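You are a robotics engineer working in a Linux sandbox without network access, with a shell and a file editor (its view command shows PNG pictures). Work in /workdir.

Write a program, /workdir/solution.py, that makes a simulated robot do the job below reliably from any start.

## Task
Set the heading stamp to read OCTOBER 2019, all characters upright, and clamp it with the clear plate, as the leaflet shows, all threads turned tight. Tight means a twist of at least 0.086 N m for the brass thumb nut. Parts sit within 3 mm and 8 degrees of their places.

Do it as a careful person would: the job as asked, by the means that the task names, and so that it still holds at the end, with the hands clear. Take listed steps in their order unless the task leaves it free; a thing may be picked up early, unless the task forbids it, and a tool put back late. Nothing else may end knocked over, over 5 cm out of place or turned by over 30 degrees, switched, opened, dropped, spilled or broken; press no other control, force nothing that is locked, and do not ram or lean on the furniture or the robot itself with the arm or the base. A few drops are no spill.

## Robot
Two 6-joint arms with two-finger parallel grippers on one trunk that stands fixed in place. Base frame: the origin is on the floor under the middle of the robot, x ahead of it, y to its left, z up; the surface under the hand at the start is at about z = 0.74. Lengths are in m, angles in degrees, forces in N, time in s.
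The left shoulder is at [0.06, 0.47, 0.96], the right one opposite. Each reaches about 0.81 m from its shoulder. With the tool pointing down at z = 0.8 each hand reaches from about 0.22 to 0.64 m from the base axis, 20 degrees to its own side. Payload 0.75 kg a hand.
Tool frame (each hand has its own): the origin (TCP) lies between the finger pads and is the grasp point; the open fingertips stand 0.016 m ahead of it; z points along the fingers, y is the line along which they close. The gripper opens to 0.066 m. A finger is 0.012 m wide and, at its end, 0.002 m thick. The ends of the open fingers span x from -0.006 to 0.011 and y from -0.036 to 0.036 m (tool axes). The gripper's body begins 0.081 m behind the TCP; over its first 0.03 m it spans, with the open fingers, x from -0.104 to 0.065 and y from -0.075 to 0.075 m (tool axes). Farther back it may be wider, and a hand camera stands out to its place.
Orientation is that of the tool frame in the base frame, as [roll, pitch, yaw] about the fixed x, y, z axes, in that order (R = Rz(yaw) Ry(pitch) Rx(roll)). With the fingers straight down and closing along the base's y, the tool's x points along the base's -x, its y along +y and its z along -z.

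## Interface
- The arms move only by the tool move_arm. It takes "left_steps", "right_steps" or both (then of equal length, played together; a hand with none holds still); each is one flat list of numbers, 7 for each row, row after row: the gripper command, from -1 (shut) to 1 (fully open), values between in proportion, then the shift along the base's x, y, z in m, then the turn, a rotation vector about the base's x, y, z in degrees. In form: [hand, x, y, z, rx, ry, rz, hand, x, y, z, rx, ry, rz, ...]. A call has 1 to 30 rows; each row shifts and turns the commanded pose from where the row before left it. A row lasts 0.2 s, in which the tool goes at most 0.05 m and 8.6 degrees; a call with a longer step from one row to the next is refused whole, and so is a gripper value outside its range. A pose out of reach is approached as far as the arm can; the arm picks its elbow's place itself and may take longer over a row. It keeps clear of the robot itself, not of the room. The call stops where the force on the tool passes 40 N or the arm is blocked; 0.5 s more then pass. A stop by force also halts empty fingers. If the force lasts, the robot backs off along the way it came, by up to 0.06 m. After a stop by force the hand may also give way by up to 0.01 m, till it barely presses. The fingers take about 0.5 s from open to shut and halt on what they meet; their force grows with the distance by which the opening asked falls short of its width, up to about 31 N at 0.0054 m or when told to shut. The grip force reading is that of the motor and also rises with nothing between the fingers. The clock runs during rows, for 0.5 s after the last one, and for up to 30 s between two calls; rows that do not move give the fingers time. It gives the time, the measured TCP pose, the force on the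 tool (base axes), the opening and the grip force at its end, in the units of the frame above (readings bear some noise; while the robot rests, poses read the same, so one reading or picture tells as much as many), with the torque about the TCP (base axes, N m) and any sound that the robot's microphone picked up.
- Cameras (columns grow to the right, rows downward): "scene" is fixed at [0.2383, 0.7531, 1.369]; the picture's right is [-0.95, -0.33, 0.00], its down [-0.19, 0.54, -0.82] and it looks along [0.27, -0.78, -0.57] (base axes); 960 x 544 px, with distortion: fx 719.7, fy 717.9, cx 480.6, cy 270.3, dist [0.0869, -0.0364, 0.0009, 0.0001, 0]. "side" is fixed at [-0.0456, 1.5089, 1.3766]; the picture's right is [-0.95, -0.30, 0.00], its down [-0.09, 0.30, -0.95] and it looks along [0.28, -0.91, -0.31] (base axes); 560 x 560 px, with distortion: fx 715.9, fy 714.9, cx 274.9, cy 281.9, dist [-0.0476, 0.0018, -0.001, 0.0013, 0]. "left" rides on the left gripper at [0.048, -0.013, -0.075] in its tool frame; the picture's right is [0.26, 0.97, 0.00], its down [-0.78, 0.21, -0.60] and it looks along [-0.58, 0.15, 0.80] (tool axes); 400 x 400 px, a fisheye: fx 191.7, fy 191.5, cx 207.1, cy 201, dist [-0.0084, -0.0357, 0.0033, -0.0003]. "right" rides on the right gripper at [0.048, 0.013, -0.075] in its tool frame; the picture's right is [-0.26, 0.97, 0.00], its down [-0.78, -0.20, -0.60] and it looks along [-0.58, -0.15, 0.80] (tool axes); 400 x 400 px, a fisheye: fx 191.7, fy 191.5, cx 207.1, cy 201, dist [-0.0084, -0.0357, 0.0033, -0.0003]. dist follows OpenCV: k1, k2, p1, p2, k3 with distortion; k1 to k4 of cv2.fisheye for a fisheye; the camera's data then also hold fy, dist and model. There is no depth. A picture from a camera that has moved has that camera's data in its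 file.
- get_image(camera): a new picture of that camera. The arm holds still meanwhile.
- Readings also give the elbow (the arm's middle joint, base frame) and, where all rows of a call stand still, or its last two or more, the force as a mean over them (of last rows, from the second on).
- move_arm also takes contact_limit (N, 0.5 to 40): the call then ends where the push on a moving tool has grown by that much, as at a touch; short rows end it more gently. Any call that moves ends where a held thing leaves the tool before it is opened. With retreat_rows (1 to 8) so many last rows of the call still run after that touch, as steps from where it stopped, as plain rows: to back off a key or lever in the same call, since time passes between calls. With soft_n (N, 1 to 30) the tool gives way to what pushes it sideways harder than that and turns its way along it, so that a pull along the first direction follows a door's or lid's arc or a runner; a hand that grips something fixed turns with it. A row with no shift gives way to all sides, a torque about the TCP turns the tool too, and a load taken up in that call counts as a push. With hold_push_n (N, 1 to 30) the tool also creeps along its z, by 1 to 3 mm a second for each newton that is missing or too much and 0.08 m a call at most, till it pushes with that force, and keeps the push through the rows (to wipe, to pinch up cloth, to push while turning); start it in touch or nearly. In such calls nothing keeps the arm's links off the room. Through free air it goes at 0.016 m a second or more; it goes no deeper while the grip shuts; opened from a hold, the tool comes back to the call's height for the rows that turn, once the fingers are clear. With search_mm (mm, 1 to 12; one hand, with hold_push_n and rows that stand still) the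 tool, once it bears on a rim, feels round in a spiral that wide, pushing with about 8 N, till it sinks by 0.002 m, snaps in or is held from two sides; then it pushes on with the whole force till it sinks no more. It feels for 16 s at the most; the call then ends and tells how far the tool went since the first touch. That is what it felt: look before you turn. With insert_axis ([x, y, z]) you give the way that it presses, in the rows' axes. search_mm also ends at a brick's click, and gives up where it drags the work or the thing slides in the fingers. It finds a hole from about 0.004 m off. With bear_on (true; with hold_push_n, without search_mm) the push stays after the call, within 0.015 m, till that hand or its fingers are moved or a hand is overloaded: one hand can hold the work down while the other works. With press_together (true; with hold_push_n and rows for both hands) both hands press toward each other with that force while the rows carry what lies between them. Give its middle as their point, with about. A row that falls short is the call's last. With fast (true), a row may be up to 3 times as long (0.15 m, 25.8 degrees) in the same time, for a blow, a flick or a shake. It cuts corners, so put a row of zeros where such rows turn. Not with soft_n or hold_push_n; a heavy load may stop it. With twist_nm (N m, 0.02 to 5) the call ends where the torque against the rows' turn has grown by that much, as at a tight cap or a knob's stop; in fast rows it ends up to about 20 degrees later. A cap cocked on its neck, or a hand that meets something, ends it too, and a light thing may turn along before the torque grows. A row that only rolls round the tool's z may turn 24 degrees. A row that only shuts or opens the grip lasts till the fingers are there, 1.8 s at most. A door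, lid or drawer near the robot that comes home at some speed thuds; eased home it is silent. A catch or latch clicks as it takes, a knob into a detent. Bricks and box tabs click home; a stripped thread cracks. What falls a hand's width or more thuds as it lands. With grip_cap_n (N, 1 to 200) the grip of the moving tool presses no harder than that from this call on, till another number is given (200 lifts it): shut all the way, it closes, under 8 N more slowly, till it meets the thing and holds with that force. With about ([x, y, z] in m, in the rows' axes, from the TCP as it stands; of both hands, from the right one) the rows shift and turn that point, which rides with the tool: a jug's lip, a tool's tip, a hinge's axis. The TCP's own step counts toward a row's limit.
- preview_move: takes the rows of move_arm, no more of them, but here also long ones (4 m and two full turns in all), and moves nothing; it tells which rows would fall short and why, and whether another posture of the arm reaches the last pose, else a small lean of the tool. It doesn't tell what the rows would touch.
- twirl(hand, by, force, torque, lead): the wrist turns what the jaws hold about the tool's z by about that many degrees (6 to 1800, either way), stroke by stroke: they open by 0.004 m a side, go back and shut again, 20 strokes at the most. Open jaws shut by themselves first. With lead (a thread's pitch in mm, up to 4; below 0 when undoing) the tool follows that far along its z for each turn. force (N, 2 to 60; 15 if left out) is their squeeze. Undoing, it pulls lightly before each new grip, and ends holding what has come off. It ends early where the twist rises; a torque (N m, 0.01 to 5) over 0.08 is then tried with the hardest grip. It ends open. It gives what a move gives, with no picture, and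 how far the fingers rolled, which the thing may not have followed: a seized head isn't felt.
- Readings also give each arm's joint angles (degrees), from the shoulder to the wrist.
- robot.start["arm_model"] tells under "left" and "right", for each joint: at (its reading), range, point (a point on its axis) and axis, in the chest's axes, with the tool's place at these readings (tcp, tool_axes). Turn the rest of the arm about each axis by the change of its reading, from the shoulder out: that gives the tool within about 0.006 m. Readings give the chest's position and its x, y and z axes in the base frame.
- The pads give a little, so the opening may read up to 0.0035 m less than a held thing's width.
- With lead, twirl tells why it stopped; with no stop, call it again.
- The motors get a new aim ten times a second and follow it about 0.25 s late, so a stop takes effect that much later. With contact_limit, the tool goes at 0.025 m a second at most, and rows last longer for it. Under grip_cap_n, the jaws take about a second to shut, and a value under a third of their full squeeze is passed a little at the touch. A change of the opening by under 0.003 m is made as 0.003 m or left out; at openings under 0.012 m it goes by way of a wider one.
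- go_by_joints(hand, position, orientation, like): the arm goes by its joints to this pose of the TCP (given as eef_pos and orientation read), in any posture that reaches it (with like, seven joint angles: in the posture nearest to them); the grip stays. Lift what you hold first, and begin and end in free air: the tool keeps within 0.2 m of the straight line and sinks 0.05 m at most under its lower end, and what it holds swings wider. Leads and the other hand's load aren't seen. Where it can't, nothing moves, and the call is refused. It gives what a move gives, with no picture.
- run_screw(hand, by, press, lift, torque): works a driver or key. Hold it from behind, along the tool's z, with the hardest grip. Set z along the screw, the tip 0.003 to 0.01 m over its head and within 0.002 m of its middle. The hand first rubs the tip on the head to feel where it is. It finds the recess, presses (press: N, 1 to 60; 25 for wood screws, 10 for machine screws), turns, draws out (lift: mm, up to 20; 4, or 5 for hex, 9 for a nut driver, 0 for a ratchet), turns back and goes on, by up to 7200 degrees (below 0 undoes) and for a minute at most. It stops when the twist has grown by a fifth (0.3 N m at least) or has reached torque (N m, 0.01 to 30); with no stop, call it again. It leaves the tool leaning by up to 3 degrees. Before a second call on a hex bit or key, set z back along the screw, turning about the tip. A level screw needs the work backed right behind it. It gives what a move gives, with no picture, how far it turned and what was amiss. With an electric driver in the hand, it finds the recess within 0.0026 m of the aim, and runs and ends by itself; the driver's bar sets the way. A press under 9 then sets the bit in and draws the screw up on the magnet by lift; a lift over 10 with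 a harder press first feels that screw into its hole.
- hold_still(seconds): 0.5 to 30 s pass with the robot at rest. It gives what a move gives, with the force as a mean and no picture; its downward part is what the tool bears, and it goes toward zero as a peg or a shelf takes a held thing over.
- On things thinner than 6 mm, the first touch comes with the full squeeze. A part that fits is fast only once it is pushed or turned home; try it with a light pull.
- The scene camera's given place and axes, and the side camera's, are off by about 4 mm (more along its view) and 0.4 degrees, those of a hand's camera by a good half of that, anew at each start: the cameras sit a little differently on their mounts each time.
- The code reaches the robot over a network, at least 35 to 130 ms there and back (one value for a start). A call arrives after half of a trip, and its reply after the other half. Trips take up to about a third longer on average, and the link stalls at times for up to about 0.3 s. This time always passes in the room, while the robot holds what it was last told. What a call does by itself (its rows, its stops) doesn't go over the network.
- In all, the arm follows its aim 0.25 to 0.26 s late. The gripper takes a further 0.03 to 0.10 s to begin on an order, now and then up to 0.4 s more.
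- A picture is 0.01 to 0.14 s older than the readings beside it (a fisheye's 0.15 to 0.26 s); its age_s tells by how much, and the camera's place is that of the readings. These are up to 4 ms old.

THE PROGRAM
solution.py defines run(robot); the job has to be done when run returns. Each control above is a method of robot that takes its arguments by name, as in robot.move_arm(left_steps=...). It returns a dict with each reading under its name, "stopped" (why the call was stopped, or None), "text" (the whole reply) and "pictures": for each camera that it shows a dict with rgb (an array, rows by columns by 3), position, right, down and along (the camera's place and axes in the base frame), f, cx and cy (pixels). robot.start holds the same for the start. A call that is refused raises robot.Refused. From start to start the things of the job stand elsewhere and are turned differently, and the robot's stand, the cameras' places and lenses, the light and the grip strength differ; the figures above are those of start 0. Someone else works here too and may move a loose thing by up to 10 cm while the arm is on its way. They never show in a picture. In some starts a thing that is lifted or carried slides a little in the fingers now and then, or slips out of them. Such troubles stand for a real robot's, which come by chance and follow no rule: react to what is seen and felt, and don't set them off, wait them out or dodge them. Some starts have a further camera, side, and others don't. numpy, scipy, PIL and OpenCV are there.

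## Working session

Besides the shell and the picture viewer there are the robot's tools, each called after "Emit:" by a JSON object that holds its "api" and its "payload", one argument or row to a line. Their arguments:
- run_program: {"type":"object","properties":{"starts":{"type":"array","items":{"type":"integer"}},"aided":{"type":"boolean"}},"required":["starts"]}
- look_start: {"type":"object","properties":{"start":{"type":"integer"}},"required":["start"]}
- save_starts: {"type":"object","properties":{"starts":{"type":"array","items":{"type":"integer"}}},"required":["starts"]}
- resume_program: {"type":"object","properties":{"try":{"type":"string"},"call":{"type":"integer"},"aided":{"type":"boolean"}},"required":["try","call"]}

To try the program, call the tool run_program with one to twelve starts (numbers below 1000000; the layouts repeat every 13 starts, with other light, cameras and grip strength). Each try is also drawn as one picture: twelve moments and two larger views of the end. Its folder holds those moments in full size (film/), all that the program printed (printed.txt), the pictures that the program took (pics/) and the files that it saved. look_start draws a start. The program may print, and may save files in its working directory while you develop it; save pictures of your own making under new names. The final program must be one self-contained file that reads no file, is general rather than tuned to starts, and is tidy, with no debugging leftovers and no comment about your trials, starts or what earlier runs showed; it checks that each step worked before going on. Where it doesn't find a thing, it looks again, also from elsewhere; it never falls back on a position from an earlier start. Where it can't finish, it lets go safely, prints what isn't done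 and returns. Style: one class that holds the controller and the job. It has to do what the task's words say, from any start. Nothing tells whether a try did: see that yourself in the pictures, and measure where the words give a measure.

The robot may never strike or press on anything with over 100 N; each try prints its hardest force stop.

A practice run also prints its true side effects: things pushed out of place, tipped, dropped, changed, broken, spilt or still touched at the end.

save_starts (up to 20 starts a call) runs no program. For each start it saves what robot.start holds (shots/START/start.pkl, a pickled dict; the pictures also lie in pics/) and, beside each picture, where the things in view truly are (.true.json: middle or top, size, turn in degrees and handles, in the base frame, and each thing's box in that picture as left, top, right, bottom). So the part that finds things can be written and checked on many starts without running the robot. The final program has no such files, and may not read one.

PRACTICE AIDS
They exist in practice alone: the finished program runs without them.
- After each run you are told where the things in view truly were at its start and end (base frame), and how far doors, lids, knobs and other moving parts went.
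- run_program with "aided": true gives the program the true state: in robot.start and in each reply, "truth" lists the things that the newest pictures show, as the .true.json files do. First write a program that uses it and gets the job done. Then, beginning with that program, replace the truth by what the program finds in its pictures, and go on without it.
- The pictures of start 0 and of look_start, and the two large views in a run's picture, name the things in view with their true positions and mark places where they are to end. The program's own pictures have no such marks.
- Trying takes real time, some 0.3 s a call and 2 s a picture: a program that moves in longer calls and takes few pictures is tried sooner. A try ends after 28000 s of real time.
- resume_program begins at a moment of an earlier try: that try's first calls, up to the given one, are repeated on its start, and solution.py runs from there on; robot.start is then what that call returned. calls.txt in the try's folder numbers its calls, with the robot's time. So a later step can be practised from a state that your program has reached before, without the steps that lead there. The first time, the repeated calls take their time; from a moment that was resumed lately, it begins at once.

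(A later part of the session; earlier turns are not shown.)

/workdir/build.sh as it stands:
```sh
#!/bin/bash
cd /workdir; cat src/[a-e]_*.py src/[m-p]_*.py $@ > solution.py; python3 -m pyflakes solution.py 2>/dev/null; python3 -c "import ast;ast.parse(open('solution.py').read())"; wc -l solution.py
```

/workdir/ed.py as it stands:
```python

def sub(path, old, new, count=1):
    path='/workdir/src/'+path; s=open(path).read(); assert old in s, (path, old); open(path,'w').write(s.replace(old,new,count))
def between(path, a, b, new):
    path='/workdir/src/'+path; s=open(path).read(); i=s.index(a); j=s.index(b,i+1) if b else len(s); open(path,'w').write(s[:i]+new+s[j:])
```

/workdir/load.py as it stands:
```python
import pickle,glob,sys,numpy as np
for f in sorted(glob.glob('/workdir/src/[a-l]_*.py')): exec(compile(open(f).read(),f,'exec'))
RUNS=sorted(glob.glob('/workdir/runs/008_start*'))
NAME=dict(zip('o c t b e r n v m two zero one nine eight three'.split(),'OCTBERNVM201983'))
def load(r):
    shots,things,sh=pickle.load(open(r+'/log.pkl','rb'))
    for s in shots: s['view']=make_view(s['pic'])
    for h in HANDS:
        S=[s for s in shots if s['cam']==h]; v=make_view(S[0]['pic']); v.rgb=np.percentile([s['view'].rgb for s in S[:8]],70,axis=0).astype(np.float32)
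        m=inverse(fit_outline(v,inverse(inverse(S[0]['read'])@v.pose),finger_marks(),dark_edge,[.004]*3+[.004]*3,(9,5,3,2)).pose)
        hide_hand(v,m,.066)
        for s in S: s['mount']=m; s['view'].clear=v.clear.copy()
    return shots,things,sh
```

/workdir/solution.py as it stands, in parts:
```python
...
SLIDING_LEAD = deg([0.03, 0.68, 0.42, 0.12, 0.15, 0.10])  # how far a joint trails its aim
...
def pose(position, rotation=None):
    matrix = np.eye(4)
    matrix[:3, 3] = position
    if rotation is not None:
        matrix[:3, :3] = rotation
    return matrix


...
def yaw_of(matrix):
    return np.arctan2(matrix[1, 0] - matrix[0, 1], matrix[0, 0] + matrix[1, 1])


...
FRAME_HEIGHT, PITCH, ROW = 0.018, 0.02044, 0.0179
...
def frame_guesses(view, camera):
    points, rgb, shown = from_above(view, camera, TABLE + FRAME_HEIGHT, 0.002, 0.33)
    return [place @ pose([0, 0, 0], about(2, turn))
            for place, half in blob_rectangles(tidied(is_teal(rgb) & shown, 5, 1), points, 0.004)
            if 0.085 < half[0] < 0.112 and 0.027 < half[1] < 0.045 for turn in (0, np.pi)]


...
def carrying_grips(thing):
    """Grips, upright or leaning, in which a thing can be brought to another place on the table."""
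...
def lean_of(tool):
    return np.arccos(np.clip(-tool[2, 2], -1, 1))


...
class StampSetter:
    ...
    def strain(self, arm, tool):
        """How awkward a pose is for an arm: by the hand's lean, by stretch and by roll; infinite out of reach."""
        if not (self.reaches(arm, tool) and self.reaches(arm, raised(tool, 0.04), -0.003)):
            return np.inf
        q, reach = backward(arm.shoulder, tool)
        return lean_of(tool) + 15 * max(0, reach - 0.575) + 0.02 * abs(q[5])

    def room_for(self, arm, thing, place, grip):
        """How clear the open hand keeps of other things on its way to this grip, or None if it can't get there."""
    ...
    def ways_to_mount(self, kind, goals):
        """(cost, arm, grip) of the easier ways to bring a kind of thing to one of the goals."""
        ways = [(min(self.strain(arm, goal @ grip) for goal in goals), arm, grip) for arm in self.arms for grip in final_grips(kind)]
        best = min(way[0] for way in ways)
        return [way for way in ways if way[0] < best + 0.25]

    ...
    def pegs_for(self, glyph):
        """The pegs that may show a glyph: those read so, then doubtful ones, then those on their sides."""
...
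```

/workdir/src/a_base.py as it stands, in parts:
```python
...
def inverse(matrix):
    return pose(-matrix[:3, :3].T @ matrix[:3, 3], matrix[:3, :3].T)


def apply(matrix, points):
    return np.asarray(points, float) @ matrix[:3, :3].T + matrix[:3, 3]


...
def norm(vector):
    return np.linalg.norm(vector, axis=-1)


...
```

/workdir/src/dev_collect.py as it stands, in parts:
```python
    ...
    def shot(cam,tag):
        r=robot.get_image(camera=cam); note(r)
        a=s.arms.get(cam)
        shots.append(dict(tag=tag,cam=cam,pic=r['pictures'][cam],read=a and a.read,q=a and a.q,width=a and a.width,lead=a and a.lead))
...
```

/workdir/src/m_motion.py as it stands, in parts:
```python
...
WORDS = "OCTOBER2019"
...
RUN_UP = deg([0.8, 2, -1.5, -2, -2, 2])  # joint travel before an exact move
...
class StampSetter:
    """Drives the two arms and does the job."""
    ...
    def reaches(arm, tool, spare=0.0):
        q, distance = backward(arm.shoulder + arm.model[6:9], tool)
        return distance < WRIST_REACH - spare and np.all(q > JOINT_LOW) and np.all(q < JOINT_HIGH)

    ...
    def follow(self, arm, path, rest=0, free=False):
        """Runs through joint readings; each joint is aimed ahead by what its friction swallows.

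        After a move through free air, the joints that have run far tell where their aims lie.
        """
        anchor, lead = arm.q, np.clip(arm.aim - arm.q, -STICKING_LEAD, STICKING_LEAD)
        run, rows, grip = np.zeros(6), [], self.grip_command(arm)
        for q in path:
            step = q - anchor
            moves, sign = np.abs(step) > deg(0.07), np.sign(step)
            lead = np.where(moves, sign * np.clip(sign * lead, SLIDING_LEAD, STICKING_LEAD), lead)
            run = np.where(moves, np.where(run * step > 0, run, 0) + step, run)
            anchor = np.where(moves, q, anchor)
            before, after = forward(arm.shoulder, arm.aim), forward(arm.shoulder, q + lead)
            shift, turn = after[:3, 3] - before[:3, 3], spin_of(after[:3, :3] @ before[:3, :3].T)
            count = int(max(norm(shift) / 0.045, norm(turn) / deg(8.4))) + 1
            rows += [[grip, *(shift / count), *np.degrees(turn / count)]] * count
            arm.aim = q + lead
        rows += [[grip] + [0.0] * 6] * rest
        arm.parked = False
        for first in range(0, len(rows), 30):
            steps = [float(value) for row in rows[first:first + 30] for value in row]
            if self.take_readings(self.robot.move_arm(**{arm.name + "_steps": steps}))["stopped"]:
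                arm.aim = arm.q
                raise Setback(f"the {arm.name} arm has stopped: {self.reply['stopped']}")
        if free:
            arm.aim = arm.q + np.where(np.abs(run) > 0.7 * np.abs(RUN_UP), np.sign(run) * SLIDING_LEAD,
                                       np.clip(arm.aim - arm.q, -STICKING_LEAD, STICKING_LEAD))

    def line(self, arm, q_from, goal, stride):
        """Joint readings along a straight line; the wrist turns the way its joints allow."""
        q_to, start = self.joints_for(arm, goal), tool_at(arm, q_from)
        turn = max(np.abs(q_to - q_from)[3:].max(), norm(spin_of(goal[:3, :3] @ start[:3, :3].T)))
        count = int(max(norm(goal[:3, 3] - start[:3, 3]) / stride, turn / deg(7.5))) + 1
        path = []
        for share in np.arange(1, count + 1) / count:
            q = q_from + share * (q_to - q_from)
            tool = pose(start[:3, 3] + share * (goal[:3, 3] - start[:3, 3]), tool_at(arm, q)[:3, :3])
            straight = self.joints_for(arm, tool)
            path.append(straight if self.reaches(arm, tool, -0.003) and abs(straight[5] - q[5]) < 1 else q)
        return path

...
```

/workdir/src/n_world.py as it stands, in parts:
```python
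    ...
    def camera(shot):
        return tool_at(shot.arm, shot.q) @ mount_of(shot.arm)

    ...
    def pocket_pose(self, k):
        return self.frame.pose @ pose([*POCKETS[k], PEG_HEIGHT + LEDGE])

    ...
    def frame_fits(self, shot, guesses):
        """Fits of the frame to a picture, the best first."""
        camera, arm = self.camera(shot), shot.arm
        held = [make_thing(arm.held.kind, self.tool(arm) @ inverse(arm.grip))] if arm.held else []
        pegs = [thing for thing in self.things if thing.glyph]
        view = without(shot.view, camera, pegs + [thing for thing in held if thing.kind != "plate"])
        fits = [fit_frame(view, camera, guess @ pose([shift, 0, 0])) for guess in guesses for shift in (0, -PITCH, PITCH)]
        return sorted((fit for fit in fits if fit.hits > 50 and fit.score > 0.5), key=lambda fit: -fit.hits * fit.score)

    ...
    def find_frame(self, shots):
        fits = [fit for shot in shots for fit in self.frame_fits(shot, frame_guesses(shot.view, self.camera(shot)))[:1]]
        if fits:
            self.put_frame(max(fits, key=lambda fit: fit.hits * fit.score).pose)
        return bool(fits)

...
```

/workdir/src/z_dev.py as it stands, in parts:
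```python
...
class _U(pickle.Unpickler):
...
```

```bash
cd /workdir; cat > lg.sh <<'E'
#!/bin/bash
# lg.sh run pattern
for d in runs/$1*; do echo "== $d"; grep -E "$2" $d/log.txt | sed 's/  */ /g; s/\[ /[/g; s/ \]/]/g' | cut -c1-${3:-110} | uniq | head -${4:-40}; done
E
chmod +x lg.sh; ./lg.sh '017_start[02]' 'peck|search|SETB|Error' 60 | cut -d' ' -f2- | paste -d'|' - - ; ./lg.sh '017_start[157]' 'SETB|Error|peck|search' 110 5;  ./lg.sh 017_start3 'SETB|Error|peck|search|took' 120
```

```text
runs/017_start0|peck 0 0 [-0.5 0.7 14.5] [0.4, -0.9, 15.6]
search [0.4 -0.2 2.] 4 stopped in row 3 (right hand): i|peck 1 0 [0.2 -0. 7.5] [2.5, 2.0, 6.0]
peck 2 0 [0.3 -0.1 7.2] [0.3, 0.9, 4.3]|peck 3 0 [0.1 -0.4 7.2] [0.1, 0.7, 4.5]
peck 4 0 [-0.2 0.1 7.6] [2.6, 2.3, 4.9]|peck 5 1 [0.2 0. 7.5] [0.3, -0.6, 5.7]
peck 6 0 [-0.4 -0.3 8.5] [2.3, 2.2, 6.0]|peck 7 0 [-0.3 0.3 8.1] [2.4, 2.6, 5.4]
peck 8 0 [-0. -0.2 8.4] [1.8, 1.6, 5.2]|peck 9 0 [0.2 0.2 8.] [2.1, 2.2, 4.5]
peck 10 0 [-0.5 -0.1 8.1] [1.8, 2.1, 5.7]|runs/017_start2
peck 0 17 [-1.1 2.4 17.] [-7.6, 8.0, 16.0]|search [-2.8 -0.1 3.6] 8 stopped in row 3 (left hand): 
peck 1 17 [1.7 1.7 18.8] [8.4, -7.6, 13.0]|search [-0.5 0.7 2.3] 8 stopped in row 3 (left hand): 
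peck 2 24 [-1.4 1.4 14.2] [-10.6, -11.3, 8.5]|search [-0.2 0. 1.8] 7 stopped in row 3 (right hand): 
peck 3 33 [1. 0.5 13.9] [-3.6, 3.9, 9.0]|search [1. 0.3 3.1] 8 stopped in row 3 (left hand): it
peck 4 12 [-0.7 1.4 16.8] [-0.3, -0.8, 14.3]|search [-0.7 0.8 4.3] 7 stopped in row 3 (right hand):
peck 5 12 [0.6 -0.1 14.4] [-5.5, -6.3, 10.0]|search [0.8 0.2 2.1] 2 stopped in row 3 (right hand): 
peck 6 4 [0.9 0.7 14.2] [1.0, 0.7, 13.0]|search [1.8 -0.1 1.7] 5 stopped in row 3 (right hand):
peck 7 8 [-1.8 0.5 8.] [-1.4, 2.6, 4.0]|peck 8 20 [-1.9 -0.5 6.8] [0.4, -0.1, 4.7]
peck 9 8 [-1.8 -0. 13.6] [1.8, 1.8, 9.7]|search [-0.1 -0.3 0.6] 9 stopped in row 3 (right hand)
peck 10 4 [0.3 -0.9 6.5] [-1.0, -2.8, 3.3]|peck 10 4 [0.1 -1.1 7.5] [-3.3, -4.1, 5.0]
peck 10 4 [0.2 -0.7 8.5] [6.2, 4.3, 7.7]|peck 10 5 [-2.2 0.9 20.6] [-4.5, -4.6, 18.4]
search [-1.6 -0.5 7.6] 6 stopped in row 3 (right hand)|peck 10 4 [-0.7 -1.2 7.5] [0.9, 1.5, 7.7]
SETBACK the peg won't go into its pocket|peck 10 0 [0.4 0.7 9.7] [0.5, 1.4, 4.0]
search [-0.6 1.4 1.7] 18 |
== runs/017_start1
[58] SETBACK no way to take the peg is free
== runs/017_start5
[96] peck 0 8 [0.9 -0.2 8.1] [0.1, 0.2, 3.5]
[100] SETBACK no way to take the peg is free
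== runs/017_start7
[58] SETBACK no way to take the peg is free
== runs/017_start3
[68] took left peg O width 0.0151 lean 0 room 0.017
[79] took left peg O width 0.0151 lean 0 room 0.03
[90] took right peg O width 0.0151 lean 0 room 0.03
[96] peck 0 0 [-0.1 -0.7 14.9] [-2.4, -2.9, 18.3]
[97] search [1. 0.2 2.4] 8 stopped in row 3 (right hand): it sank and bears again, or is held fro
[106] took left peg C width 0.0151 lean 0 room 0.03
[117] took right peg C width 0.0151 lean 0 room 0.03
[123] peck 1 2 [-7. -4.6 18.2] [1.9, 0.8, 18.3]
[124] search [-7. -5.1 17.7] 17 
[128] peck 1 1 [-0.3 -1.8 16.5] [-7.8, -6.8, 18.1]
[129] search [-0.4 -2.4 16.1] 17 
[133] peck 1 1 [-2.2 -1.5 16.1] [1.9, 1.1, 17.7]
[134] search [-2.3 -2. 16.2] 17 
[138] peck 1 1 [-0.7 -2.7 16.1] [-2.9, -3.3, 19.0]
[139] search [-0.6 -2.9 16.] 17 
[143] peck 1 0 [-2. -2.2 16.3] [-1.7, -1.7, 17.3]
[144] search [-1.8 -2.3 16.3] 17 
[146] SETBACK the peg won't go into its pocket
[163] SETBACK no way to take the peg is free
[165] SETBACK no way to take the peg is free
[167] SETBACK no way to take the peg is free
[169] SETBACK no way to take the peg is free
[171] SETBACK no way to take the peg is free
[173] SETBACK no way to take the peg is free
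```

```bash
cd /workdir; grep -A22 'peg 10' runs/017_start2/log.txt | cut -c1-90 | grep -E 'seated|frame'; grep seated runs/017_start0/log.txt | cut -c1-70 | head -3; cat > calls.py <<'E'
import pickle,builtins,sys
exec(open('/workdir/load.py').read()); builtins.Thing=Thing
L=pickle.load(open('/workdir/runs/%s/log.pkl'%sys.argv[1],'rb'))
print(','.join(str(e['call']) for e in L if eval(sys.argv[2],dict(e))))
E
c=$(python3 calls.py 017_start3 "held and call>100"); echo $c; python3 - <<'E'
import pickle,builtins
exec(open('/workdir/load.py').read()); builtins.Thing=Thing
for e in pickle.load(open('/workdir/runs/017_start3/log.pkl','rb')):
    if e['held'] and e['call']>100: print(e['call'],[(t['centre'],t['yaw'],t['tilt']) for t in e['truth'] if t['name']=='letter c peg'],(e['tool']@inverse(e['grip'])@[0,0,-.0165,1])[:3].round(4))
E
python3 show.py 017_start3 $c 2 "(140,90,248,290)"
```

```text
[310]    seated [ 0.2 -0.2  5.5] [-1.9, -3.7, 14.4]
[319]    seated [-0.1 -0.1  6.8] [1.4, 0.7, 15.3]
[328]    seated [-0.2 -0.1  7.4] [4.2, 2.8, 17.8]
[346]    seated [-1.2 -0.1  7.2] [3.4, 2.4, 16.2]
[120]    seated [-0.4 -0.4  1.3] [3.4, 3.2, 13.1]
[148]    seated [0.1 0.  1.4] [4.3, 2.7, 13.0]
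[167]    seated [-0.1 -0.3  1.7] [3.4, 3.7, 13.2]
119,122,127,132,137,142
119 [([0.357, -0.026, 0.783], -1.0, 1)] [ 0.3577 -0.0224  0.7831]
122 [([0.384, -0.13, 0.786], 171.0, 3)] [ 0.3863 -0.1272  0.7868]
127 [([0.4, -0.131, 0.8], 171.0, 9)] [ 0.4021 -0.1286  0.7829]
132 [([0.4, -0.134, 0.801], 171.0, 4)] [ 0.4035 -0.1315  0.782 ]
137 [([0.404, -0.14, 0.802], 171.0, 4)] [ 0.4072 -0.1372  0.7836]
142 [([0.405, -0.139, 0.803], 171.0, 3)] [ 0.4081 -0.1358  0.7841]
```

View /workdir/view/a.png

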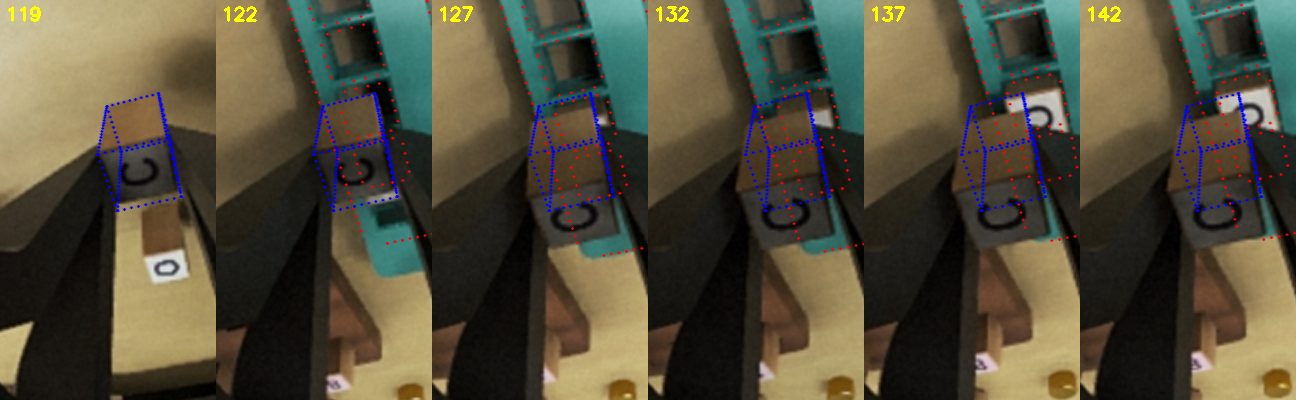

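```bash
cd /workdir; python3 - <<'E'
import pickle,builtins
exec(open('/workdir/load.py').read()); builtins.Thing=Thing
for e in pickle.load(open('/workdir/runs/017_start3/log.pkl','rb')):
    if e['held']: print(e['call'],np.degrees(e['q']).round(1),e['tool'][:3,3].round(4),e['grip'][:3,3].round(4))
E
sed -n '/\[117\]/,/\[128\]/p' runs/017_start3/log.txt | cut -c1-100; sed -n 118,124p runs/017_start3/calls.txt
```

```text
92 [  57.9   48.2  -25.5   -4.    67.5 -120. ] [ 0.3587 -0.0197  0.8026] [-0.0033  0.      0.0033]
95 [ 43.4  41.5 -11.6  -3.8  61.7  54.3] [ 0.4303 -0.1351  0.7985] [-0.0033  0.      0.0033]
98 [45.7 40.8 -5.8 -3.8 54.5 56. ] [ 0.4102 -0.1272  0.7787] [-0.0033  0.      0.0033]
119 [  58.    47.8  -24.3   -3.9   67.4 -119.2] [ 0.3542 -0.0222  0.8009] [-0.0036  0.      0.0013]
122 [47.2 36.7 -3.8 -3.4 58.5 58.2] [ 0.3902 -0.1276  0.8046] [-0.0036  0.      0.0013]
127 [45.7 39.1 -7.6 -3.4 60.4 56.5] [ 0.4061 -0.1288  0.8006] [-0.0036  0.      0.0013]
132 [45.6 39.  -7.1 -4.  60.  56.5] [ 0.4074 -0.1316  0.7997] [-0.0036  0.      0.0013]
137 [44.8 38.5 -6.6 -3.9 59.8 55.4] [ 0.4111 -0.1373  0.8013] [-0.0036  0.      0.0013]
142 [44.7 38.4 -6.5 -3.6 59.3 55.5] [ 0.4119 -0.1362  0.8019] [-0.0036  0.      0.0013]
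[117]    took right peg C width 0.0151 lean 0 room 0.03
[122]    frame 110 0.54 [-18.6  -0.4] -0.11
[123]    peck 1 2 [-7.  -4.6 18.2] [1.9, 0.8, 18.3]
[124]    search [-7.  -5.1 17.7] 17 
[127]    frame 119 0.59 [ 0.  -0.2] -0.06
[128]    peck 1 1 [-0.3 -1.8 16.5] [-7.8, -6.8, 18.1]
118 277.5 s move_arm
119 277.6 s get_image
120 283.6 s move_arm
121 286.2 s move_arm
122 286.3 s get_image
123 290.2 s move_arm
124 307.0 s move_arm
```

```bash
cd /workdir; python3 - <<'E'
from ed import *
m='m_motion.py'
between(m,'            arm.aim = arm.q + np.where(','    def line(','''            arm.aim = arm.q + np.where(np.abs(run) > 0.7 * np.abs(RUN_UP), np.sign(run) * SLIDING_LEAD, lead)

''')
sub(m,'After a move through free air, the joints that have run far tell where their aims lie.','After a move through free air, the joints are known to trail their aims by just that.')
n='n_world.py'
sub(n,'for guess in guesses for shift in (0, -PITCH, PITCH)]','for guess in guesses]')
sub(n,'''        fits = [fit for shot in shots for fit in self.frame_fits(shot, frame_guesses(shot.view, self.camera(shot)))[:1]]
''','''        fits = [fit for shot in shots for guess in frame_guesses(shot.view, self.camera(shot))
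                for fit in self.frame_fits(shot, [guess @ pose([shift, 0, 0]) for shift in (0, -PITCH, PITCH)])]
''')
E
./build.sh src/z_dev.py; cat > off.py <<'E'
import pickle,base64,zlib,io,builtins,sys,time
exec(open('solution.py').read())
def state(run,call=None):
    S=pickle.load(open('runs/%s/snaps.pkl'%run,'rb'))
    n,st=_U(io.BytesIO(zlib.decompress(base64.b64decode(S[call or max(S)])))).load()
    s=StampSetter.__new__(StampSetter); vars(s).update(st); return s
E
cat > t16.py <<'E'
exec(open('off.py').read())
for run,k in (('017_start1',0),('017_start5',1),('017_start7',0),('017_start3',1)):
    s=state(run); peg=s.pegs_for(WORDS[k])[0]; mounts=s.ways_to_mount('peg',[s.pocket_pose(k)])
    print(run,peg.glyph,peg.pose[:3,3].round(3),round(np.degrees(yaw_of(peg.pose))),'leaflet',[t.pose[:2,3].round(3) for t in s.things if t.kind=='leaflet'],len(mounts))
    R=[]
    for arm in s.arms:
        for g in carrying_grips(peg):
            t=peg.pose@g
            if s.reaches(arm,t) and lean_of(t)<1.02:
                R.append((arm.name,round(np.degrees(lean_of(t))),round(s.strain(arm,t),2),s.room_for(arm,peg,peg.pose,g)))
    print(R[:8])
E
python3 t16.py
```

```text
1556 solution.py
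017_start1 O [0.626 0.04  0.773] -2 leaflet [array([ 0.71 , -0.068])] 8
[]
017_start5 C [0.703 0.185 0.773] -161 leaflet [array([ 0.712, -0.226])] 7
[]
017_start7 O [ 0.67  -0.076  0.773] -104 leaflet [array([ 0.715, -0.102])] 6
[]
017_start3 None [ 0.432 -0.16   0.748] 46 leaflet [array([ 0.678, -0.016])] 8
[('right', 0, np.float64(0.0), None), ('right', 15, np.float64(0.27), None), ('right', 15, np.float64(0.26), None)]
```

```bash
cd /workdir; cat > t17.py <<'E'
import pickle,builtins,sys,glob
exec(open('/workdir/load.py').read()); builtins.Thing=Thing
for r in sorted(glob.glob('runs/%s*'%sys.argv[1])):
    out=[]
    for e in pickle.load(open(r+'/log.pkl','rb')):
        if e['held']=='peg' and e['truth']:
            P=e['tool']@inverse(e['grip']); c=apply(P,[0,0,-.0165])
            t=min(e['truth'],key=lambda t:norm(np.array(t['centre'])-c)); d=(np.array(t['centre'])-c)*1e3
            out.append('%d%s %.0f,%.0f,%.0f t%d'%(e['call'],e['glyph'],*d,t['tilt']))
    print(r,' | '.join(out))
E
python3 t17.py '017_start[02]'; python3 show.py 017_start2 $(python3 calls.py 017_start2 "held and 300<call<345") 2 "(140,90,248,290)"
```

```text
runs/017_start0 88O 3,1,0 t1 | 91O 2,0,0 t1 | 94O 2,-0,1 t0 | 115C 3,-0,0 t0 | 118C 2,-1,1 t1 | 121C 2,-2,1 t1 | 143T 3,-1,-0 t0 | 146T 2,-1,0 t1 | 149T 2,-1,1 t1 | 158O 3,-0,0 t0 | 161O 2,-1,0 t1 | 163O 2,-0,-0 t1 | 168O 2,-1,1 t0 | 189B 3,-1,-1 t0 | 192B 2,-1,0 t1 | 195B 2,-1,1 t1 | 216E 2,-0,-0 t1 | 219E 2,-1,-0 t1 | 222E 2,-0,1 t0 | 243R 3,-1,-1 t1 | 246R 2,-1,1 t1 | 248R 2,-0,0 t1 | 253R 2,-2,1 t0 | 2732 3,-0,0 t0 | 2762 3,-1,-0 t1 | 2792 2,-1,1 t0 | 2910 3,0,-0 t0 | 2940 3,-0,-1 t0 | 2970 2,-1,-1 t0 | 3071 2,-1,-0 t1 | 3111 2,-1,-1 t0 | 3141 2,-1,-1 t0 | 3349 4,-0,-0 t0 | 3379 2,-1,0 t1 | 3399 2,-1,0 t1 | 3419 1,-0,-0 t2 | 3469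 2,-1,1 t0
runs/017_start2 79O -4,-5,0 t1 | 82O -2,-5,-2 t1 | 85O -2,-6,-1 t1 | 97C -4,-2,0 t1 | 100C -2,-5,-0 t1 | 103C -3,-4,0 t0 | 114T -3,-4,0 t1 | 117T -3,-3,0 t1 | 120T -4,-3,1 t1 | 131O -2,-2,-0 t0 | 134O -3,-3,1 t1 | 137O -3,-4,0 t2 | 161B -3,-4,0 t1 | 164B -4,-3,-3 t1 | 167B -3,-4,-2 t1 | 188E -1,-4,0 t1 | 191E -3,-2,-0 t1 | 194E -3,-2,0 t0 | 215R -3,-2,1 t1 | 218R -3,-3,0 t1 | 220R -3,-3,0 t4 | 225R -4,-3,1 t0 | 2352 -4,-2,-0 t0 | 2382 -3,-4,-2 t1 | 2402 -1,-3,-1 t5 | 2452 -3,-4,-1 t0 | 2660 -1,-3,-0 t0 | 2690 -2,-5,-1 t1 | 2710 -0,-4,-0 t5 | 2760 -3,-5,0 t2 | 2861 -5,-3,0 t0 | 2891 -3,-4,1 t1 | 2921 -3,-4,2 t1 | 3019 -3,-4,1 t1 | 3049 -3,-3,1 t1 | 3069 -2,-4,-1 t5 | 3139 -3,-4,-4 t2 | 3159 -3,-4,-3 t4 | 3229 -3,-3,-5 t1 | 3249 -3,-4,-5 t4 | 3319 -3,-5,-6 t2 | 3339 -2,-4,-5 t5 | 3409 -3,-4,-6 t2 | 3429 -3,-4,-5 t3 | 3639 -3,-3,-0 t0 | 3669 -3,-4,-0 t0 | 3689 -3,-4,-0 t7 | 3709 -3,-4,-0 t8 | 3759 -3,-4,1 t1
```

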